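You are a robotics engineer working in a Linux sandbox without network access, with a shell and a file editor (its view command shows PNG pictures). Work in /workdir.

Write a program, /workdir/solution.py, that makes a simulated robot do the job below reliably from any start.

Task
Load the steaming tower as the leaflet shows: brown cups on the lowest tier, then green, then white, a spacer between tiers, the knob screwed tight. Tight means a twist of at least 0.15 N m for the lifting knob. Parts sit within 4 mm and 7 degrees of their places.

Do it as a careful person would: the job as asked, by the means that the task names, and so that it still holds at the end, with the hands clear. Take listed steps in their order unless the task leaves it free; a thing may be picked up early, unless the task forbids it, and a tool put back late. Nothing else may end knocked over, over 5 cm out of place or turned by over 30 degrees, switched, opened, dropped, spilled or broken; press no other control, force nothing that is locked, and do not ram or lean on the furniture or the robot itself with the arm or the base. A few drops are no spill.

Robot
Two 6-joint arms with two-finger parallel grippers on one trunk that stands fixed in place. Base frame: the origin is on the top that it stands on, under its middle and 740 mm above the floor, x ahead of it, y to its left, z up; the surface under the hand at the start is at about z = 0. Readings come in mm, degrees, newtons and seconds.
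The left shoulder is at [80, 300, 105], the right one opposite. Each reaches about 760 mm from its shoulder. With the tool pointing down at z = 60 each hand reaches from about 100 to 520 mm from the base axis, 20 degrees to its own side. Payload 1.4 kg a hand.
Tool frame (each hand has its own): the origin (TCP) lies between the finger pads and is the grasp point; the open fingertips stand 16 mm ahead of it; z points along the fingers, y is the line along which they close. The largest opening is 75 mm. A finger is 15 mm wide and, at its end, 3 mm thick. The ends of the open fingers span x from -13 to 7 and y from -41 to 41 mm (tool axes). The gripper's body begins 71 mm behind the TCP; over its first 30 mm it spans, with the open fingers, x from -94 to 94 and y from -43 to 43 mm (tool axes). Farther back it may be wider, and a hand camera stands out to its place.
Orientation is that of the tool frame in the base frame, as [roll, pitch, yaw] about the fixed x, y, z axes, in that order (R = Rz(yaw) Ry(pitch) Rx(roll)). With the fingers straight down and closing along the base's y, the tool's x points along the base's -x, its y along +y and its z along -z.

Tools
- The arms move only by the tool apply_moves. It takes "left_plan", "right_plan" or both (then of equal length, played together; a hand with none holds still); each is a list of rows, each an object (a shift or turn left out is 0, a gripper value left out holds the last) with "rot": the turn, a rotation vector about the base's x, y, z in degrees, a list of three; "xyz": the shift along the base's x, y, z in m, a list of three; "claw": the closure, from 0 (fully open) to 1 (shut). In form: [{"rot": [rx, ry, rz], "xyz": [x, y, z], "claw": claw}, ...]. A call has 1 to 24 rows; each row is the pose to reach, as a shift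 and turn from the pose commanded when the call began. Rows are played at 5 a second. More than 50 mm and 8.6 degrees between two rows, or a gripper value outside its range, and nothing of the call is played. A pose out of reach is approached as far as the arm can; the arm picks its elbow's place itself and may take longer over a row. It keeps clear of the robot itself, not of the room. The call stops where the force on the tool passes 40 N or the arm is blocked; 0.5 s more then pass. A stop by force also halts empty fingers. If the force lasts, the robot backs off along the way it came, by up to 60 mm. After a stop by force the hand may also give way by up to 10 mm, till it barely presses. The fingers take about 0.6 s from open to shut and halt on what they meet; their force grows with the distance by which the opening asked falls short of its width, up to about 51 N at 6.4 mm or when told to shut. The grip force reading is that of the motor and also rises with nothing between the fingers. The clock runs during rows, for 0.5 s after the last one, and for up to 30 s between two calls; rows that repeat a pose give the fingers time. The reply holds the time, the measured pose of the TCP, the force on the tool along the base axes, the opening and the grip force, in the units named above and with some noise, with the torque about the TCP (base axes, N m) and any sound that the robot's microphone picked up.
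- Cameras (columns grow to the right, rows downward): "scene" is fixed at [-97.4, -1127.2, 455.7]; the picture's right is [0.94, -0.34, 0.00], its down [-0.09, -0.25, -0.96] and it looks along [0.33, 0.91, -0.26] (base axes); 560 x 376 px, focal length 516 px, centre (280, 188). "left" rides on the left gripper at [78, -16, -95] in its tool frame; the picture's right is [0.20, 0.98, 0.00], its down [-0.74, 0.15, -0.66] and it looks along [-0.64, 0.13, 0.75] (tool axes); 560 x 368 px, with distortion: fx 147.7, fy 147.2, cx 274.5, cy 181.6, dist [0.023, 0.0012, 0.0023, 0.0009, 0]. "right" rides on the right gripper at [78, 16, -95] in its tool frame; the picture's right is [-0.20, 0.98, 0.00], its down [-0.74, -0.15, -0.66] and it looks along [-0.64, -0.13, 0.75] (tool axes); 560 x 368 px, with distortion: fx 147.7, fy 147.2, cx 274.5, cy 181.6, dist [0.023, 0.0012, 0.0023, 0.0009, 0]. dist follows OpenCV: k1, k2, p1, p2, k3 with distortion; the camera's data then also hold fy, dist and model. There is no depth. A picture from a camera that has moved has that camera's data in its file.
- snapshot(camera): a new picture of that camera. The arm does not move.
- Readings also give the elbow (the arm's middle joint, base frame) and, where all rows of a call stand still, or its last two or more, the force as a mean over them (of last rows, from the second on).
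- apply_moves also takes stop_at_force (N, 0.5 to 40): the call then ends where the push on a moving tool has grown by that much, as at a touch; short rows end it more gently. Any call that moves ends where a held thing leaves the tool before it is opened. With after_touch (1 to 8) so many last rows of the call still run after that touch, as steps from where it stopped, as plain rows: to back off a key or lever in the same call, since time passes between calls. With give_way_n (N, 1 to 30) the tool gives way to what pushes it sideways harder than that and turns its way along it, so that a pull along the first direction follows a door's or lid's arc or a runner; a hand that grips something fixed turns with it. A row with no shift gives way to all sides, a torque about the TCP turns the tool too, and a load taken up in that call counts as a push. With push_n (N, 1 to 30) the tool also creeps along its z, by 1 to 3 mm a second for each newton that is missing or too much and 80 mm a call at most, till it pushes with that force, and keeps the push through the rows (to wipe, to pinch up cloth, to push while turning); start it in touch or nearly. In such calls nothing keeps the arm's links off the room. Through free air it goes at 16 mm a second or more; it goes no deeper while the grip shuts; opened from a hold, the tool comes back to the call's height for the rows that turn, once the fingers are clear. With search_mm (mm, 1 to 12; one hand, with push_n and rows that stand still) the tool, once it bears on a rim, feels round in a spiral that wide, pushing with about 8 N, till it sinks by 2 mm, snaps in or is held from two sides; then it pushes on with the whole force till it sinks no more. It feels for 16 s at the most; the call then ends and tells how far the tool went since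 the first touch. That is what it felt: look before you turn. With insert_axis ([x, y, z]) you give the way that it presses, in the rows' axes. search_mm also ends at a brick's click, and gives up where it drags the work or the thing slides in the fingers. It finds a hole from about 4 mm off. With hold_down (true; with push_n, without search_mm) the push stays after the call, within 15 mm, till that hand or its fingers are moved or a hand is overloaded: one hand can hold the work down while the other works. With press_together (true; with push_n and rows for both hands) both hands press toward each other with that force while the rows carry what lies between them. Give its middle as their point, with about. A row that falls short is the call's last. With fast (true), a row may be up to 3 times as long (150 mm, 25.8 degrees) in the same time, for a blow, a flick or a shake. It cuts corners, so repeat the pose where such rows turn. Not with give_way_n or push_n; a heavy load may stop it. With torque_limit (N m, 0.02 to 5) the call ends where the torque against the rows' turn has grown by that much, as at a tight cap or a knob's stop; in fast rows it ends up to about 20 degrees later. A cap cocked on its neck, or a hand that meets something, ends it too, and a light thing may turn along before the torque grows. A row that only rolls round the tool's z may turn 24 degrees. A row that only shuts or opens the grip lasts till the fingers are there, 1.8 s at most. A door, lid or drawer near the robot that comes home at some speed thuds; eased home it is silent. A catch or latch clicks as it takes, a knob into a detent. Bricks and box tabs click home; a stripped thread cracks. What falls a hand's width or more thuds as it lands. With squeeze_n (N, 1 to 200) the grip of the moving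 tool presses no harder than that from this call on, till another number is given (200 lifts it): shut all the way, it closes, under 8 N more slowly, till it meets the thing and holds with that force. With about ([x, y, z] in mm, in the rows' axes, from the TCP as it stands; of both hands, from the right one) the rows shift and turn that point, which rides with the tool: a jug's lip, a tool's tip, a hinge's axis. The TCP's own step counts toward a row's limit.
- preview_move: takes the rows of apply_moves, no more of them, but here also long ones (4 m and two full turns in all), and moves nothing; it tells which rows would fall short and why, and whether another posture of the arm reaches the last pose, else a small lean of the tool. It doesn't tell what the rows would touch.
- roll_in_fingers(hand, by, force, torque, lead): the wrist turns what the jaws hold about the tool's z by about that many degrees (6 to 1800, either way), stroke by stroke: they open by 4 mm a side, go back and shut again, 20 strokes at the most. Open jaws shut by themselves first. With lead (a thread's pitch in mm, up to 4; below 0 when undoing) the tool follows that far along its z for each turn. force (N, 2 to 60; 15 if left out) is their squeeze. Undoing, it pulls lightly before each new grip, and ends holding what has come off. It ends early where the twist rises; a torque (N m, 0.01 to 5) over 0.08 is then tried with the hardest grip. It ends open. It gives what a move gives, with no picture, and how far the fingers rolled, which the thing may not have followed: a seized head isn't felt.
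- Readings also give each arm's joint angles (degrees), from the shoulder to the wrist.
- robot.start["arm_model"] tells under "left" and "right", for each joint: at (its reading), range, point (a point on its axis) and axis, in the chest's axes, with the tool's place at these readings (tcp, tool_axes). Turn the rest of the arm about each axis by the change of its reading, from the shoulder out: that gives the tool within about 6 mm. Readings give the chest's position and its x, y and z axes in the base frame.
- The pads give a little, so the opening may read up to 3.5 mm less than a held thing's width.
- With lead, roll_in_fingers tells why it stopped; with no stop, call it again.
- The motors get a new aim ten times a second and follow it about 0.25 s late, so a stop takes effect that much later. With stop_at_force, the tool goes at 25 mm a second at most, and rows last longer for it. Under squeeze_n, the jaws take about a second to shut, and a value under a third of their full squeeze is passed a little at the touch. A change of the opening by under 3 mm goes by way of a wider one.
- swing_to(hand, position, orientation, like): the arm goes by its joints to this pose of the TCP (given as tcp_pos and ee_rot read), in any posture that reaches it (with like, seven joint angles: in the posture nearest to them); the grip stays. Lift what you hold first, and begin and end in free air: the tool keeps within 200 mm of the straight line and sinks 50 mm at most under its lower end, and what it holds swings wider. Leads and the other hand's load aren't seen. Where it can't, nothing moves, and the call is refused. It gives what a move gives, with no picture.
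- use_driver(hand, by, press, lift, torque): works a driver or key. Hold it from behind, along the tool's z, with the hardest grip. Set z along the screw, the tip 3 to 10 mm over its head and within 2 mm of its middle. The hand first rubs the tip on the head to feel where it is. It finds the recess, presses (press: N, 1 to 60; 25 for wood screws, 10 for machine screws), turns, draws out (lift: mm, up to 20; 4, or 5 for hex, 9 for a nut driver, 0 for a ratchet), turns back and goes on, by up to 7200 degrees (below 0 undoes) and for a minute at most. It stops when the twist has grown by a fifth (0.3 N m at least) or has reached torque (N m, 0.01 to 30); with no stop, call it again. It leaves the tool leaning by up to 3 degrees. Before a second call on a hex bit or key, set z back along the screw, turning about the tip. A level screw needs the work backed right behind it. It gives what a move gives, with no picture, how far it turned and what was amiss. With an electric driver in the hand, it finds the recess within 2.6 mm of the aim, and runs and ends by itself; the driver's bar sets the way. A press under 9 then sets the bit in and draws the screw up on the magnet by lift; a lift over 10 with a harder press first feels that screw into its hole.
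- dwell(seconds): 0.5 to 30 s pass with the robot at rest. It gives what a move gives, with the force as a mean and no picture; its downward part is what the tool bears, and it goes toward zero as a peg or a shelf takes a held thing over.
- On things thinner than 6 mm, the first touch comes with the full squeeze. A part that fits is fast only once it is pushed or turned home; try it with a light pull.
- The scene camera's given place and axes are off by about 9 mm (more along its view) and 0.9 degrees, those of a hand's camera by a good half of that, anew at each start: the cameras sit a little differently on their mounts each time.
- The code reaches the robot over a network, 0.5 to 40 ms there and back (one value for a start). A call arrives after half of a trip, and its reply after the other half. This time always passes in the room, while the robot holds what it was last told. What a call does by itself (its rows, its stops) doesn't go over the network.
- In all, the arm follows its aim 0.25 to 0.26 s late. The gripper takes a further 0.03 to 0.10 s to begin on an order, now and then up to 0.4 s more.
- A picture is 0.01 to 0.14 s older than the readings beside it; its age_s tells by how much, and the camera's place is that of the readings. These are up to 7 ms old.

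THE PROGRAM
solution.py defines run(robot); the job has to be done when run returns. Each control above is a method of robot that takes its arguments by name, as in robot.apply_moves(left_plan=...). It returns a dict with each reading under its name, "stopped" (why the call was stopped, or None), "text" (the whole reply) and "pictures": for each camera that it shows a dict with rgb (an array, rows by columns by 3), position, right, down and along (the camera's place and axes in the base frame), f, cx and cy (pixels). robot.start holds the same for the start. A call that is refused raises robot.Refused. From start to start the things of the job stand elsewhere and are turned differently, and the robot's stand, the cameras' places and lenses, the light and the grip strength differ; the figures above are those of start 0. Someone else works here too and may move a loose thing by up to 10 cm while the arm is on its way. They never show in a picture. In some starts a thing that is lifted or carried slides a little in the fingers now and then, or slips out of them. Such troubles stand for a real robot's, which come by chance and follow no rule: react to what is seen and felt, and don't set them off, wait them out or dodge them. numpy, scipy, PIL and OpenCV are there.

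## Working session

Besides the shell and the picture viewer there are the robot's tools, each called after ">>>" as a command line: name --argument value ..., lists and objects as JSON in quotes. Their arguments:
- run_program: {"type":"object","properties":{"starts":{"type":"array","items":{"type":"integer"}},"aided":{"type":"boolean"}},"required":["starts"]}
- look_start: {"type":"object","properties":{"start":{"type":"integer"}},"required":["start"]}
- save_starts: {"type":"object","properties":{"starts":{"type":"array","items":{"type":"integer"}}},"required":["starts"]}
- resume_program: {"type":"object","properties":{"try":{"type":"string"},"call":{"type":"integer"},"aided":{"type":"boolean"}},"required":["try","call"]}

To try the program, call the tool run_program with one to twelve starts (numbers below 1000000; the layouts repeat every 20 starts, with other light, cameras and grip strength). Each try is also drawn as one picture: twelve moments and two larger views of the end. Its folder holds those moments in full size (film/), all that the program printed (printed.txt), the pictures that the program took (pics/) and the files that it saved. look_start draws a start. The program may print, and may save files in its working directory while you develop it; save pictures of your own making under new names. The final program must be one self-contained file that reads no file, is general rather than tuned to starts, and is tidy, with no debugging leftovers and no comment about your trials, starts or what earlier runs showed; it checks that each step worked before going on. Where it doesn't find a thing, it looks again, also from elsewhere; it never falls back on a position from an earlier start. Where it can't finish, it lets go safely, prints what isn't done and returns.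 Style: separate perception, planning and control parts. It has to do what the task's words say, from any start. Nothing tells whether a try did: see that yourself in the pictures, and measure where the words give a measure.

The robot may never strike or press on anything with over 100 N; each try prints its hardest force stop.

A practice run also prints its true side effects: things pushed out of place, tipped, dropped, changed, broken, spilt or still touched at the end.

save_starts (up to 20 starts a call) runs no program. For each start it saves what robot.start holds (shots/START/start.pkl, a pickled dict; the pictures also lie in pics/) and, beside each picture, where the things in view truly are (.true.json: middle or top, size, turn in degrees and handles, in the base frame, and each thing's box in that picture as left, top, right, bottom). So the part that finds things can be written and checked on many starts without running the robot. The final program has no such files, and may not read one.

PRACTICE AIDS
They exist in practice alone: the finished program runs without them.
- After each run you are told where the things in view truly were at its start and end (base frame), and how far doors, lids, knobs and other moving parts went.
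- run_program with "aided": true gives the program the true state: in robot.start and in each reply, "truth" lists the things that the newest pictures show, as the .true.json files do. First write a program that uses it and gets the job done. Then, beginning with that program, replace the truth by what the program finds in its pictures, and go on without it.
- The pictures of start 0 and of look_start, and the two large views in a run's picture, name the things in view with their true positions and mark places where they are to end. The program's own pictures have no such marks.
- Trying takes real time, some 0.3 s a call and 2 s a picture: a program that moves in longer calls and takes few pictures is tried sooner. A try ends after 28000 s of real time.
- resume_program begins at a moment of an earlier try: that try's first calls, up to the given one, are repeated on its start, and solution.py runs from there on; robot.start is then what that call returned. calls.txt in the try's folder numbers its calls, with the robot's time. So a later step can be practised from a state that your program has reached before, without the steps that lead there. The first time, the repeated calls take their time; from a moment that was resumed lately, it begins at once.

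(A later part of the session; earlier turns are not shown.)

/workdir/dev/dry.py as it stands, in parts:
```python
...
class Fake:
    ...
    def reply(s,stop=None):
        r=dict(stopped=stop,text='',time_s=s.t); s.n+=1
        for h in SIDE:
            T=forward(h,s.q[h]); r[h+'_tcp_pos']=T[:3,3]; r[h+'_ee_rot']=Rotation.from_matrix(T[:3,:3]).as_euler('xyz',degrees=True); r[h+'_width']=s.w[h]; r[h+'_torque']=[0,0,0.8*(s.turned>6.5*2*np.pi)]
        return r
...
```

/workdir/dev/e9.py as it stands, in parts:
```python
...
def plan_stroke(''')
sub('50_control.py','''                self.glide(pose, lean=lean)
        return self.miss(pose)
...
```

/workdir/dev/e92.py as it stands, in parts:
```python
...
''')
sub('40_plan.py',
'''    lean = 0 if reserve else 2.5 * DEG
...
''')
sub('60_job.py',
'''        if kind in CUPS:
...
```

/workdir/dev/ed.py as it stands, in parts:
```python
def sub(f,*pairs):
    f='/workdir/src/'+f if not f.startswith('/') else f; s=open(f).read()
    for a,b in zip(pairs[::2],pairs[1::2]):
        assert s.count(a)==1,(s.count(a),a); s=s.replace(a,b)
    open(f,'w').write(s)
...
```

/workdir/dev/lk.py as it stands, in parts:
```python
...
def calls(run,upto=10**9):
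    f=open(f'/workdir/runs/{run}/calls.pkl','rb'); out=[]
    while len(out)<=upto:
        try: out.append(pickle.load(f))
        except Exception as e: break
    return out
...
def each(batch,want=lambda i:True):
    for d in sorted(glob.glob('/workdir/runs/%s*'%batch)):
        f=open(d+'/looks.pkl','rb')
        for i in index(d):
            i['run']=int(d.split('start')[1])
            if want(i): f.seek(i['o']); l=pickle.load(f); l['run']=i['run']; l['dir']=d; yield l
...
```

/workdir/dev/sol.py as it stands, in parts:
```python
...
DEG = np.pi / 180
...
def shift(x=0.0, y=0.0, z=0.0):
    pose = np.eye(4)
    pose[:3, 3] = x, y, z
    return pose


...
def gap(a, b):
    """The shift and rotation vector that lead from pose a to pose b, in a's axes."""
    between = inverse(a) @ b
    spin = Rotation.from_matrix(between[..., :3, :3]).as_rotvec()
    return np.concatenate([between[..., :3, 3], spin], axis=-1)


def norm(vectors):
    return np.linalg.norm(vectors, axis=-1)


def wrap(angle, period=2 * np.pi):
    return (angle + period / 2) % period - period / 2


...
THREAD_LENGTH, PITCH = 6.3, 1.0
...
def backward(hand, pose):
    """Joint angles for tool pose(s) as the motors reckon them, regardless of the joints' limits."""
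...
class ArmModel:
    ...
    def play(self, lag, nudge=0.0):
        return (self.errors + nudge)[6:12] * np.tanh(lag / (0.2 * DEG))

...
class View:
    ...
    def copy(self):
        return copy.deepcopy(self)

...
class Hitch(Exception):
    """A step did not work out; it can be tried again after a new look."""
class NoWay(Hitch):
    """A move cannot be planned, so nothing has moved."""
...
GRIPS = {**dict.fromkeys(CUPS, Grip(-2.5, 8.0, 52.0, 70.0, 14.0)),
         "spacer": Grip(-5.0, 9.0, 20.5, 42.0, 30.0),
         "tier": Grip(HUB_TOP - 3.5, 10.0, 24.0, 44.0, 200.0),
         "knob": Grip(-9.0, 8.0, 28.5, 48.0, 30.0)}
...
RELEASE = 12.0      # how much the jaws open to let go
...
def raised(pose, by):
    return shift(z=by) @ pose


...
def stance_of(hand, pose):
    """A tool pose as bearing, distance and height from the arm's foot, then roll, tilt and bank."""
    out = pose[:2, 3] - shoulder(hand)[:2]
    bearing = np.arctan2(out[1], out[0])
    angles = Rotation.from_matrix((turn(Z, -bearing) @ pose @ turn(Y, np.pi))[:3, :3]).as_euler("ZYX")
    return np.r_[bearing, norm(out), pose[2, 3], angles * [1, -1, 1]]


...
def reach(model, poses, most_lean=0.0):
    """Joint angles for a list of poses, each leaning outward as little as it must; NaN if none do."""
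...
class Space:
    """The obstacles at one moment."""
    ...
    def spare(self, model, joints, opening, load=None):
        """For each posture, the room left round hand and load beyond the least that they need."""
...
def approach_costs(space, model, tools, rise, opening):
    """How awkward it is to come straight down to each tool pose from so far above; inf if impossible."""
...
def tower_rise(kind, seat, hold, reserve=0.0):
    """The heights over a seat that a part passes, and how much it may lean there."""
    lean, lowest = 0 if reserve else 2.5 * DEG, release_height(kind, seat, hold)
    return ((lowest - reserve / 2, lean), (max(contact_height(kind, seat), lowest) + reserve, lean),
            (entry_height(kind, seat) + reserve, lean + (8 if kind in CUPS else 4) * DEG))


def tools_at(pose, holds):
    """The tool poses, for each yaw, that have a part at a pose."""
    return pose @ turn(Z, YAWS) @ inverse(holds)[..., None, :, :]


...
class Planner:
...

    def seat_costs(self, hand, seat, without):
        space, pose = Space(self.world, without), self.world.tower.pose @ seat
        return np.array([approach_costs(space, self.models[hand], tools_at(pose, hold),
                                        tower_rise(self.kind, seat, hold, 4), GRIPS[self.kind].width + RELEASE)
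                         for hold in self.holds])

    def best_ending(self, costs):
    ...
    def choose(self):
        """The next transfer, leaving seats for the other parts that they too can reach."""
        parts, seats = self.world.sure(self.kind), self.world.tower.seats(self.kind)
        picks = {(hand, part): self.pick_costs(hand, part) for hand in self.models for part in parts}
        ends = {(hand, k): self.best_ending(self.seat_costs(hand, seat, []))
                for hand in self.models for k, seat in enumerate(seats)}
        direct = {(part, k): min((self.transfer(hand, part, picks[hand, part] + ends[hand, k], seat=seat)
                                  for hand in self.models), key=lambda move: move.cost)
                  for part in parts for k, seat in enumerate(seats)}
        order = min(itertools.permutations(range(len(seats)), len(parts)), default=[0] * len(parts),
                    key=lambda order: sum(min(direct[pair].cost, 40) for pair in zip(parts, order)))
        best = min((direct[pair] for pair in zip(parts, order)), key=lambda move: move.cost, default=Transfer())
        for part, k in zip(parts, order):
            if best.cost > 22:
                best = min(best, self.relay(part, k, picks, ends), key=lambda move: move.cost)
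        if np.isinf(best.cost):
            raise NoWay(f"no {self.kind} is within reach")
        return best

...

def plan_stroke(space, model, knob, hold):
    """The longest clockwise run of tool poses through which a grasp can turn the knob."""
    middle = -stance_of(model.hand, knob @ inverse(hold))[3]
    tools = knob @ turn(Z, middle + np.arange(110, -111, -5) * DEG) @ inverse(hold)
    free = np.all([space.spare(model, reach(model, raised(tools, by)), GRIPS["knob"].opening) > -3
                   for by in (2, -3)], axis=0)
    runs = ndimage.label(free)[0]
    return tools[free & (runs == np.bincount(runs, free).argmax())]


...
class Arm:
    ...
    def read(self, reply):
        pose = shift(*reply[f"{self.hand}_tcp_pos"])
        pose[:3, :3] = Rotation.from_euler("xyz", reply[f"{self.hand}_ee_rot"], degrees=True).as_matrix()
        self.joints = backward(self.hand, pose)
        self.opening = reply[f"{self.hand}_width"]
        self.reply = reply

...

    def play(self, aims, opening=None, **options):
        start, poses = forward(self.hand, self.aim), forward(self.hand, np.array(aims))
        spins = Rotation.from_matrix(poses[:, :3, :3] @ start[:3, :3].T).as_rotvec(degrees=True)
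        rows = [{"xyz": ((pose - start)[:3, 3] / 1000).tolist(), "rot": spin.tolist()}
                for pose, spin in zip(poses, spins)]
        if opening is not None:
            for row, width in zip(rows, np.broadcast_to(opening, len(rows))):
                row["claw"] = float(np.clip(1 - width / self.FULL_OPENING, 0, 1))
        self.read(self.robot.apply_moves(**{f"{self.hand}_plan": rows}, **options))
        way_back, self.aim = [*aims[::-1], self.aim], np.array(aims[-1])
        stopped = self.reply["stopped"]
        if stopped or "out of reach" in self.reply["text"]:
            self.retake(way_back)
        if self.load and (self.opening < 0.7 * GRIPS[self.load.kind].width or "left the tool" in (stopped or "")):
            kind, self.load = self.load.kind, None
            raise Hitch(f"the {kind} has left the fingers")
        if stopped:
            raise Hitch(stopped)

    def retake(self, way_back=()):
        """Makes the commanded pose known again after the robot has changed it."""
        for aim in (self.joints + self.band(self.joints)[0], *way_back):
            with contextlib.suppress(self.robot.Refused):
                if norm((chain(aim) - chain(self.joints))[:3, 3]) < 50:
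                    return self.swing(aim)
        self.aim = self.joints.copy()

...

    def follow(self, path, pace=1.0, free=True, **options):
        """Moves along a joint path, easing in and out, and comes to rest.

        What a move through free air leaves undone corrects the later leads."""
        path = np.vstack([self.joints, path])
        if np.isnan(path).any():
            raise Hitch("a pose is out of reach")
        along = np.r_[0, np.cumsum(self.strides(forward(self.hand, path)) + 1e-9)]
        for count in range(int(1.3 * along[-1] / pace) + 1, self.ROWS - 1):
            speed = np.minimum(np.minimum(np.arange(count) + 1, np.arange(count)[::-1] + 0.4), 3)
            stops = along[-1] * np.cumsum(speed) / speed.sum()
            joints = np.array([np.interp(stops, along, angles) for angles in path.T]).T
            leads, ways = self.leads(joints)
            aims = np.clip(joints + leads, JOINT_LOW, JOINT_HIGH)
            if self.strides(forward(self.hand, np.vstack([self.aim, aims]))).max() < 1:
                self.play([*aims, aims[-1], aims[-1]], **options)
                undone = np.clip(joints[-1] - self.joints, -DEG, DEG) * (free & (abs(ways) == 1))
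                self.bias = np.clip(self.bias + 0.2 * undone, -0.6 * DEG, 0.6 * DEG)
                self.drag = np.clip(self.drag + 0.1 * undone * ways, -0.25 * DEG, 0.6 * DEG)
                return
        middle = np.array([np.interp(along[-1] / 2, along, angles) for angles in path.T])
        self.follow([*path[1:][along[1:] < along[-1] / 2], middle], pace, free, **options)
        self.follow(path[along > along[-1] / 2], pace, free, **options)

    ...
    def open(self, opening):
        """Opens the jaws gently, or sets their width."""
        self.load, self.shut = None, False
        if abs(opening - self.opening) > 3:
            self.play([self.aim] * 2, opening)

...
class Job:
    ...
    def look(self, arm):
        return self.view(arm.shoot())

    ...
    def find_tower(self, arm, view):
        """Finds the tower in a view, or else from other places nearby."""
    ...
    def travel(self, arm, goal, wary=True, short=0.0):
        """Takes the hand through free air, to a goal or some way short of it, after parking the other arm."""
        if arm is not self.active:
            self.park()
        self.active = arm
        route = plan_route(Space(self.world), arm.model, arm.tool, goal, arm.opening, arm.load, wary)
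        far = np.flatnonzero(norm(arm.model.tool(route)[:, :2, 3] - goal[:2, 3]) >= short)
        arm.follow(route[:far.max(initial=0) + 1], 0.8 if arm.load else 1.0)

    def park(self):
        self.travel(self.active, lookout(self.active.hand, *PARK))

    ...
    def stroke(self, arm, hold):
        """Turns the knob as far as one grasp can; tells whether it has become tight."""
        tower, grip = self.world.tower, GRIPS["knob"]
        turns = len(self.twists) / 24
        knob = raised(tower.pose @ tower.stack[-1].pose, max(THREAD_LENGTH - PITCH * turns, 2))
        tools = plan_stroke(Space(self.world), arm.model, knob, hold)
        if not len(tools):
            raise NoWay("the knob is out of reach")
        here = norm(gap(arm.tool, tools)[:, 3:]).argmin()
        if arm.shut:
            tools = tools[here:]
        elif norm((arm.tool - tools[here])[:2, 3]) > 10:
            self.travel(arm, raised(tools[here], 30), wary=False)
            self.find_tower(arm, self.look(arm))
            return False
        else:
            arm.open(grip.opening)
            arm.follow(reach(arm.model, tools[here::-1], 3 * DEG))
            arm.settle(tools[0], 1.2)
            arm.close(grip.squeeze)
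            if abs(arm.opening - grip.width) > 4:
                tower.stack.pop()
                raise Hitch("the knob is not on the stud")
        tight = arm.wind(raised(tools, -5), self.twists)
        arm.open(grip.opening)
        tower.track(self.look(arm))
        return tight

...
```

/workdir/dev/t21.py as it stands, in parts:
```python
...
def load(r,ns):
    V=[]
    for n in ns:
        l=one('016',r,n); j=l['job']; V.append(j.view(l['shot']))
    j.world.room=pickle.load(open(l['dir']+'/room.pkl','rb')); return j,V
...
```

View /workdir/v/a.png

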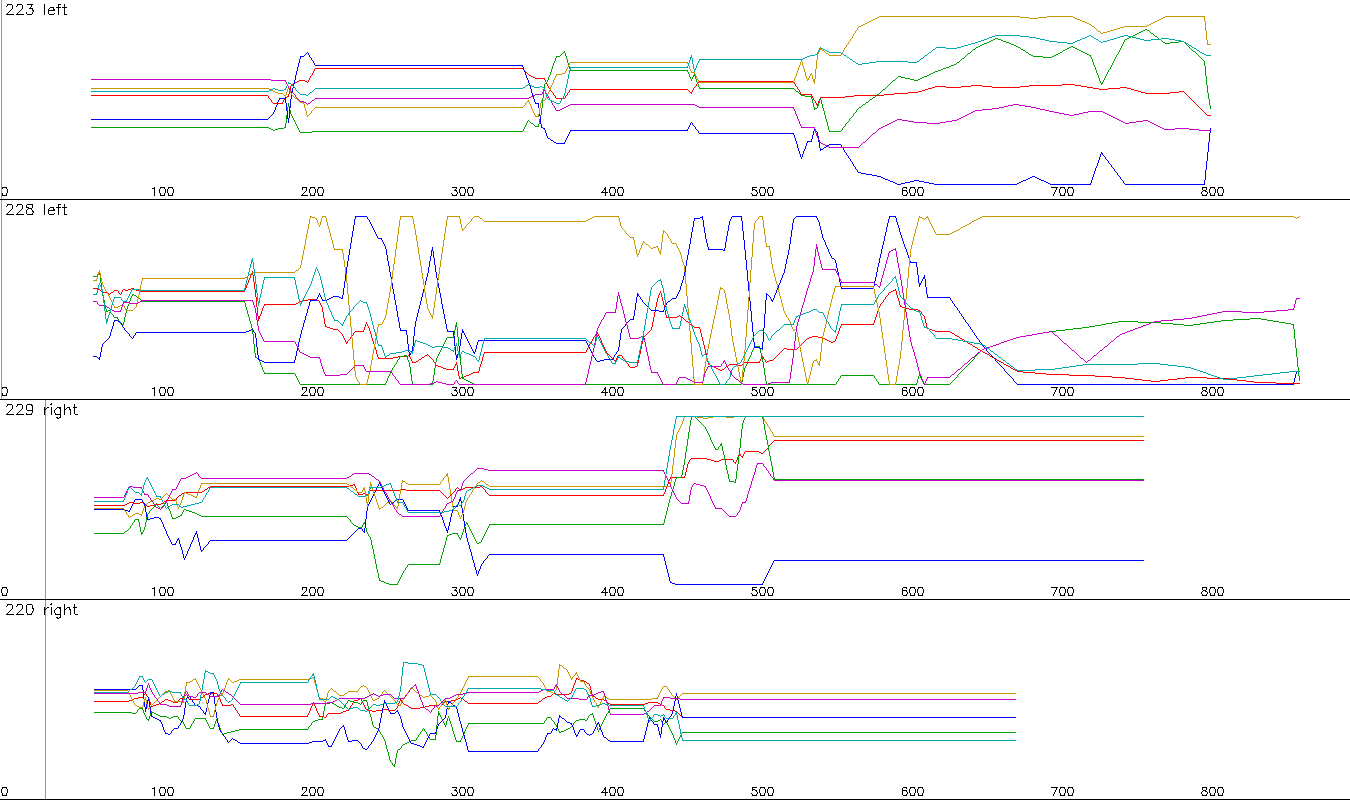

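```bash
cd /workdir/dev; cat > t49.py <<'EOF'
from lk import *
np.set_printoptions(precision=1)
for run,h,a,b in (('020_start228','left',156,172),('020_start229','right',438,448)):
    C=calls(run,b); cmd=None
    for n,(name,kw,r) in enumerate(C):
        if name=='swing_to' and kw['hand']==h:
            cmd=shift(*kw['position']); cmd[:3,:3]=Rotation.from_euler('xyz',kw['orientation'],degrees=True).as_matrix(); continue
        elif name=='apply_moves' and h+'_plan' in kw:
            Q=[];c0=cmd
            for row in kw[h+'_plan']:
                cmd=c0.copy(); cmd[:3,3]+=np.array(row.get('xyz',0))*1000; cmd[:3,:3]=Rotation.from_rotvec(row.get('rot',[0,0,0]),degrees=True).as_matrix()@cmd[:3,:3]; Q.append(backward(h,cmd)/DEG)
        else: continue
        T=shift(*r[h+'_tcp_pos']); T[:3,:3]=Rotation.from_euler('xyz',r[h+'_ee_rot'],degrees=True).as_matrix()
        if n>=a: print(n,Q[-1]-backward(h,T)/DEG,np.min(Q,0).round(),np.max(Q,0).round(),[l[-150:] for l in r['text'].split('\n') if not l.startswith(('left','right','time','chest'))])
EOF
python t49.py
```

```text
166 [-0.  -2.4  0.8  0.4  0.2  1.5] [ 0. -4. 92. 86.  1.  2.] [47. -2. 95. 87.  3. 45.] []
167 [ 0.9 -0.2 -1.2 -0.2  0.7  1.2] [-40.  -8.  83.  86.  -0.  46.] [-1.  9. 99. 87.  3. 86.] []
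169 [-0.1 -2.3  0.5  0.7  0.3 -1.1] [-38.  -1.  83.  86.  -1.   3.] [-29.  10.  93.  87.   2.  82.] []
171 [-1.3 -1.4 -0.4  0.9 -0.2 -1.5] [-34.   0.  88.  86.  -0. -78.] [-29.   4.  91.  87.   2.   1.] []
444 [ 0.7  0.2 -0.7  0.1  0.5  0.2] [-47.  -4.  91.  86.  -1. -21.] [-3. -1. 93. 87.  2.  3.] []
445 [-0.   2.3 -3.5  1.5  0.3  0.2] [ -1.  -3.  63.  80.   0. -36.] [ 23.  41.  93.  87.   4. -22.] []
446 [-0.   2.2 -3.1  1.5  0.3  0.3] [ 20.  41.  63.  80.   3. -36.] [ 20.  41.  63.  80.   3. -36.] []
448 [ 0.   2.1 -0.8  1.  -0.9  1.4] [ 20.  41.  68.  74.   2. -35.] [ 20.  41.  70.  77.   2. -35.] []
```

```bash
cd /workdir/dev; cat > e93.py <<'EOF'
from ed import *
sub('40_plan.py',
'''def plan_stroke(space, model, knob, hold):
    """The longest clockwise run of tool poses through which a grasp can turn the knob."""
''','''def plan_stroke(space, model, knob, hold, start=None):
    """A clockwise run of tool poses through which a grasp can turn the knob: from a start, or else the longest."""
''',
'''    runs = ndimage.label(free)[0]
''','''    if start is not None:
        here = norm(gap(start, tools)[:, 3:]).argmin()
        return tools[here:here + 1 + np.cumprod(free[here + 1:]).sum()]
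    runs = ndimage.label(free)[0]
''',
'''        return np.array([approach_costs(space, self.models[hand], tools_at(pose, hold),
                                        tower_rise(self.kind, seat, hold, 4), GRIPS[self.kind].width + RELEASE)
                         for hold in self.holds])
''','''        costs = np.array([approach_costs(space, self.models[hand], tools_at(pose, hold),
                                         tower_rise(self.kind, seat, hold, 4), GRIPS[self.kind].width + RELEASE)
                          for hold in self.holds])
        if self.kind == "knob":
            strokes = [plan_stroke(space, self.models[hand], raised(pose, THREAD_LENGTH), hold) for hold in self.holds]
            costs += [[max(30 - len(stroke), 0) / 3] for stroke in strokes]
        return costs
''',
'''    def seat_costs(self, hand, seat, without):
        space, pose = Space(self.world, without), self.world.tower.pose @ seat''','''    def seat_costs(self, hand, seat):
        space, pose = Space(self.world), self.world.tower.pose @ seat''',
'self.seat_costs(hand, seat, [])','self.seat_costs(hand, seat)')
sub('60_job.py',
'''            self.park()
        self.active = arm
''','''            self.park()
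            arm.retake()    # a stop of one arm resets the commanded pose of both
        self.active = arm
''',
'''        tools = plan_stroke(Space(self.world), arm.model, knob, hold)
        if not len(tools):
            raise NoWay("the knob is out of reach")
        here = norm(gap(arm.tool, tools)[:, 3:]).argmin()
        if arm.shut:
            tools = tools[here:]
        elif norm((arm.tool - tools[here])[:2, 3]) > 10:
            self.travel(arm, raised(tools[here], 30), wary=False)
            self.find_tower(arm, self.look(arm))
            return False
        else:
            arm.open(grip.opening)
''','''        tools = plan_stroke(Space(self.world), arm.model, knob, hold, arm.tool if arm.shut else None)
        if not len(tools):
            raise NoWay("the knob is out of reach")
        if not arm.shut:
            here = norm(gap(arm.tool, tools)[:, 3:]).argmin()
            if norm((arm.tool - tools[here])[:2, 3]) > 10:
                self.travel(arm, raised(tools[here], 30), wary=False)
                self.find_tower(arm, self.look(arm))
                return False
            arm.open(grip.opening)
''')
sub('50_control.py',
'''    def play(self, aims, opening=None, **options):
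''','''    def play(self, aims, opening=None, **options):
        """Commands a row for each set of joint angles; tells whether the robot took them as they were."""
''',
'''        stopped = self.reply["stopped"]
        if stopped or "out of reach" in self.reply["text"]:
''','''        stopped, short = self.reply["stopped"], "out of reach" in self.reply["text"]
        if stopped or short:
''',
'''            raise Hitch(stopped)
''','''            raise Hitch(stopped)
        return not short
''',
'''                self.play([*aims, aims[-1], aims[-1]], **options)
''','''                free &= self.play([*aims, aims[-1], aims[-1]])
''',
'def follow(self, path, pace=1.0, free=True, **options):','def follow(self, path, pace=1.0, free=True):',
'middle], pace, free, **options)','middle], pace, free)',
'along[-1] / 2], pace, free, **options)','along[-1] / 2], pace, free)',
'''        if opening is not None:
            for row, width in zip(rows, np.broadcast_to(opening, len(rows))):
                row["claw"] = float(np.clip(1 - width / self.FULL_OPENING, 0, 1))
''','''        if opening is not None:
            rows = [{**row, "claw": float(np.clip(1 - opening / self.FULL_OPENING, 0, 1))} for row in rows]
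''')
EOF
python e93.py && python build.py; grep -n "follow(" sol.py;  (timeout 560 python dry.py 0 10 w20.pkl > /tmp/a.txt 2>&1 &  timeout 560 python dry.py 10 20 w20.pkl > /tmp/b.txt 2>&1; wait); cat /tmp/a.txt /tmp/b.txt | grep -v "is loaded" | cut -c1-150
```

```text
1764:    def follow(self, path, pace=1.0, free=True):
1785:        self.follow([*path[1:][along[1:] < along[-1] / 2], middle], pace, free)
1786:        self.follow(path[along > along[-1] / 2], pace, free)
1821:        self.follow([*path[:-1], self.posture(pose, lean)], pace, free)
1833:        self.follow([nodded(self.joints, by)], 0.2, free)
1847:            self.follow(stretch, free=False)
1927:            arm.follow(reach(arm.model, lookout(arm.hand, *stance)[None], 40 * DEG))
2034:        arm.follow(route[:far.max(initial=0) + 1], 0.8 if arm.load else 1.0)
2239:            arm.follow(reach(arm.model, tools[here::-1], 3 * DEG))
100 17 sim 818 knob 378 calls 452 cpu 58
101 17 sim 739 knob 372 calls 429 cpu 34
102 17 sim 776 knob 371 calls 433 cpu 38
103 17 sim 814 knob 394 calls 459 cpu 47
104 17 sim 798 knob 377 calls 454 cpu 45
105 17 sim 814 knob 369 calls 443 cpu 42
106 17 sim 815 knob 369 calls 445 cpu 42
107 17 sim 748 knob 370 calls 426 cpu 33
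Step 10: no clear way was found.
108 17 sim 826 knob 374 calls 457 cpu 49
109 17 sim 845 knob 365 calls 453 cpu 34
110 17 sim 834 knob 407 calls 469 cpu 48
111 17 sim 800 knob 389 calls 452 cpu 42
112 17 sim 950 knob 377 calls 523 cpu 73
113 17 sim 811 knob 372 calls 450 cpu 48
114 17 sim 890 knob 396 calls 485 cpu 52
Step 13: no clear way was found.
Step 13: no clear way was found.
Step 13: no clear way was found.
Step 13: no clear way was found.
Step 13: no clear way was found.
Step 13: no clear way was found.
Step 13: no clear way was found.
Step 13: no clear way was found.
Step 13: no clear way was found.
Step 13: no clear way was found.
Not done: put on a white cup, put on a white cup, put on a white cup, put on a white cup, put on a knob, tighten the knob.
115 12 sim 313 knob 1 calls 179 cpu 173
116 17 sim 819 knob 389 calls 457 cpu 36
117 17 sim 790 knob 374 calls 444 cpu 33
118 17 sim 810 knob 402 calls 465 cpu 43
```

```bash
cd /workdir/dev; cat > t50.py <<'EOF'
"""Where did the true tower move, per logged run."""
from lk import *
import sys
for b in sys.argv[1:]:
    last={}
    for l in each(b):
        t=[t for t in l['truth'] or [] if t['name'].startswith('tower')]
        if not t: continue
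        p=np.r_[t[0]['centre'][:2],t[0]['yaw']]; r=l['run']
        if r in last:
            d=p-last[r][0]; d[2]=wrap(d[2],90)
            if norm(d[:2])>4 or abs(d[2])>4: print(b,r,last[r][1:],'->',l['n'],l['tag'][-32:],d)
        last[r]=(p,l['n'],l['tag'][-25:])
EOF
python t50.py 020 019 018 016 015 014
```

```text
020 221 (456, 'r/place/thread/check_load') -> 460 add/transfer/place/stroke [-12. -10.  18.]
020 227 (485, 'r/place/thread/check_load') -> 489 add/transfer/place/stroke [-16. -19.  -4.]
014 112 (257, 'pick') -> 259 pick/check_load [ -4. -10.   1.]
014 112 (259, 'pick/check_load') -> 261 place/bring/check_load [-3.  5.  5.]
014 128 (683, 'place/screw') -> 703 place/screw [-1.  2. -7.]
```

```bash
cd /workdir/dev; cat > t51.py <<'EOF'
import sys; sys.argv=['',15,16,'w20.pkl']
import sol
from sol import *
pr=sol.plan_route; sol.TRIES=3
def p2(space,model,start,goal,opening,load=None,wary=True):
    try: return pr(space,model,start,goal,opening,load,wary)
    except NoWay:
        st=lambda T:stance_of(model.hand,T)/[DEG,1,1,DEG,DEG,DEG]
        print(model.hand,st(start),st(goal),load and load.kind,space.spare(model,reach(model,np.array([start,goal]),40*DEG),opening,load))
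        d=space.room.distance; h=(d<0).sum(2)*8
        if not hasattr(p2,'x'):
            p2.x=1
            for i in range(70,8,-4): print('%4d'%(i*8-120),''.join('%4d'%v if v else '   .' for v in h[i,110:20:-4]))
        raise
sol.plan_route=p2
exec(open('dry.py').read())
EOF
python t51.py
```

```text
left [-60.7 511.9 149.5 -21.9  35.3  -0.2] [ 50. 215. 185.   0.   0.  -0.] None [ 11.6 -49. ]
 440    .   .   .   .   .   .   .   .   .   .   .   .   .   .   .   .   .   .   .   .  40  48   8
 408    .   .   .   .   .   .   .   .   .   .   .   .   .   .   .   .   .   .  48  72  72   .  56
 376    .   .   .   .   .   .   .   .   .   .   .   .   .   .   .   .   .   .  48   .  40   .  88
 344    .   .   .   .   .   .   .   .   .   .   .   .   .   .   .   .   .   .   .   .  32   .  16
 312    .   .   .   .   .   .   .   .   .   .   .   .   .   .   .   .   .   .  48   .  72   .  56
 280    .   .   .   .   .   .   .   .   .   .   .   .   .   .   .   .   .   .  48   .  72  72  96
 248    .   .   .   .   .   .   .   .   .   .   .   .   .   .   .   .   .   .  48   .  40   .   8
 216    .   .   .   .   .   .   .   .   .   .   .   .   .   .   .   .   .   .   .   .   .   .   .
 184    .   .   .   .   .   .   .   .   .   .   .   .   .   .   .   .   .   .   .   .   .   .   .
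 152    .   .   .   .   .   .   .   .   .   .   .   .   .   .   .   .   .   .   .   .   .   .   .
 120    .   .   .   .   .   .   .   .   .   .   .   .   .   .   .   .   .   .   .   .   .   .   .
  88    .   .   .   .   .   .   .  24  48  48  32  24   8   .   .   .   .   .   .   .   .   .   .
  56    .   .   .   .   .   .   .  24  32 112 128  32  24   .   .   .   .   .   .   .   .   .   .
  24   88  56   .   .   .   .   .   .   .   8   8   .   .   .   .   .   .   .   .   .   .   .   .
  -8  144  72   .   .   .   .   .   .   .   .   .   .   .   .   .   .   .   .   .   .   .   .   .
 -40  128  48   .   .   .   .   .   .   .   .   .   .   .   .   .   .   .   .   .   .   .   .   .
Step 13: no clear way was found.
left [-60.6 512.3 170.3 -22.2  35.3  -0.1] [ 50. 215. 185.   0.   0.  -0.] None [ 19.5 -49. ]
Step 13: no clear way was found.
left [-60.7 512.3 170.3 -22.2  35.3  -0.1] [ 50. 215. 185.   0.   0.  -0.] None [ 19.5 -49. ]
Step 13: no clear way was found.
left [-60.7 512.3 170.3 -22.2  35.3  -0.1] [ 50. 215. 185.   0.   0.  -0.] None [ 19.5 -49. ]
Not done: put on a white cup, put on a white cup, put on a white cup, put on a white cup, put on a knob, tighten the knob.
115 12 sim 305 knob 1 calls 172 cpu 87
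```

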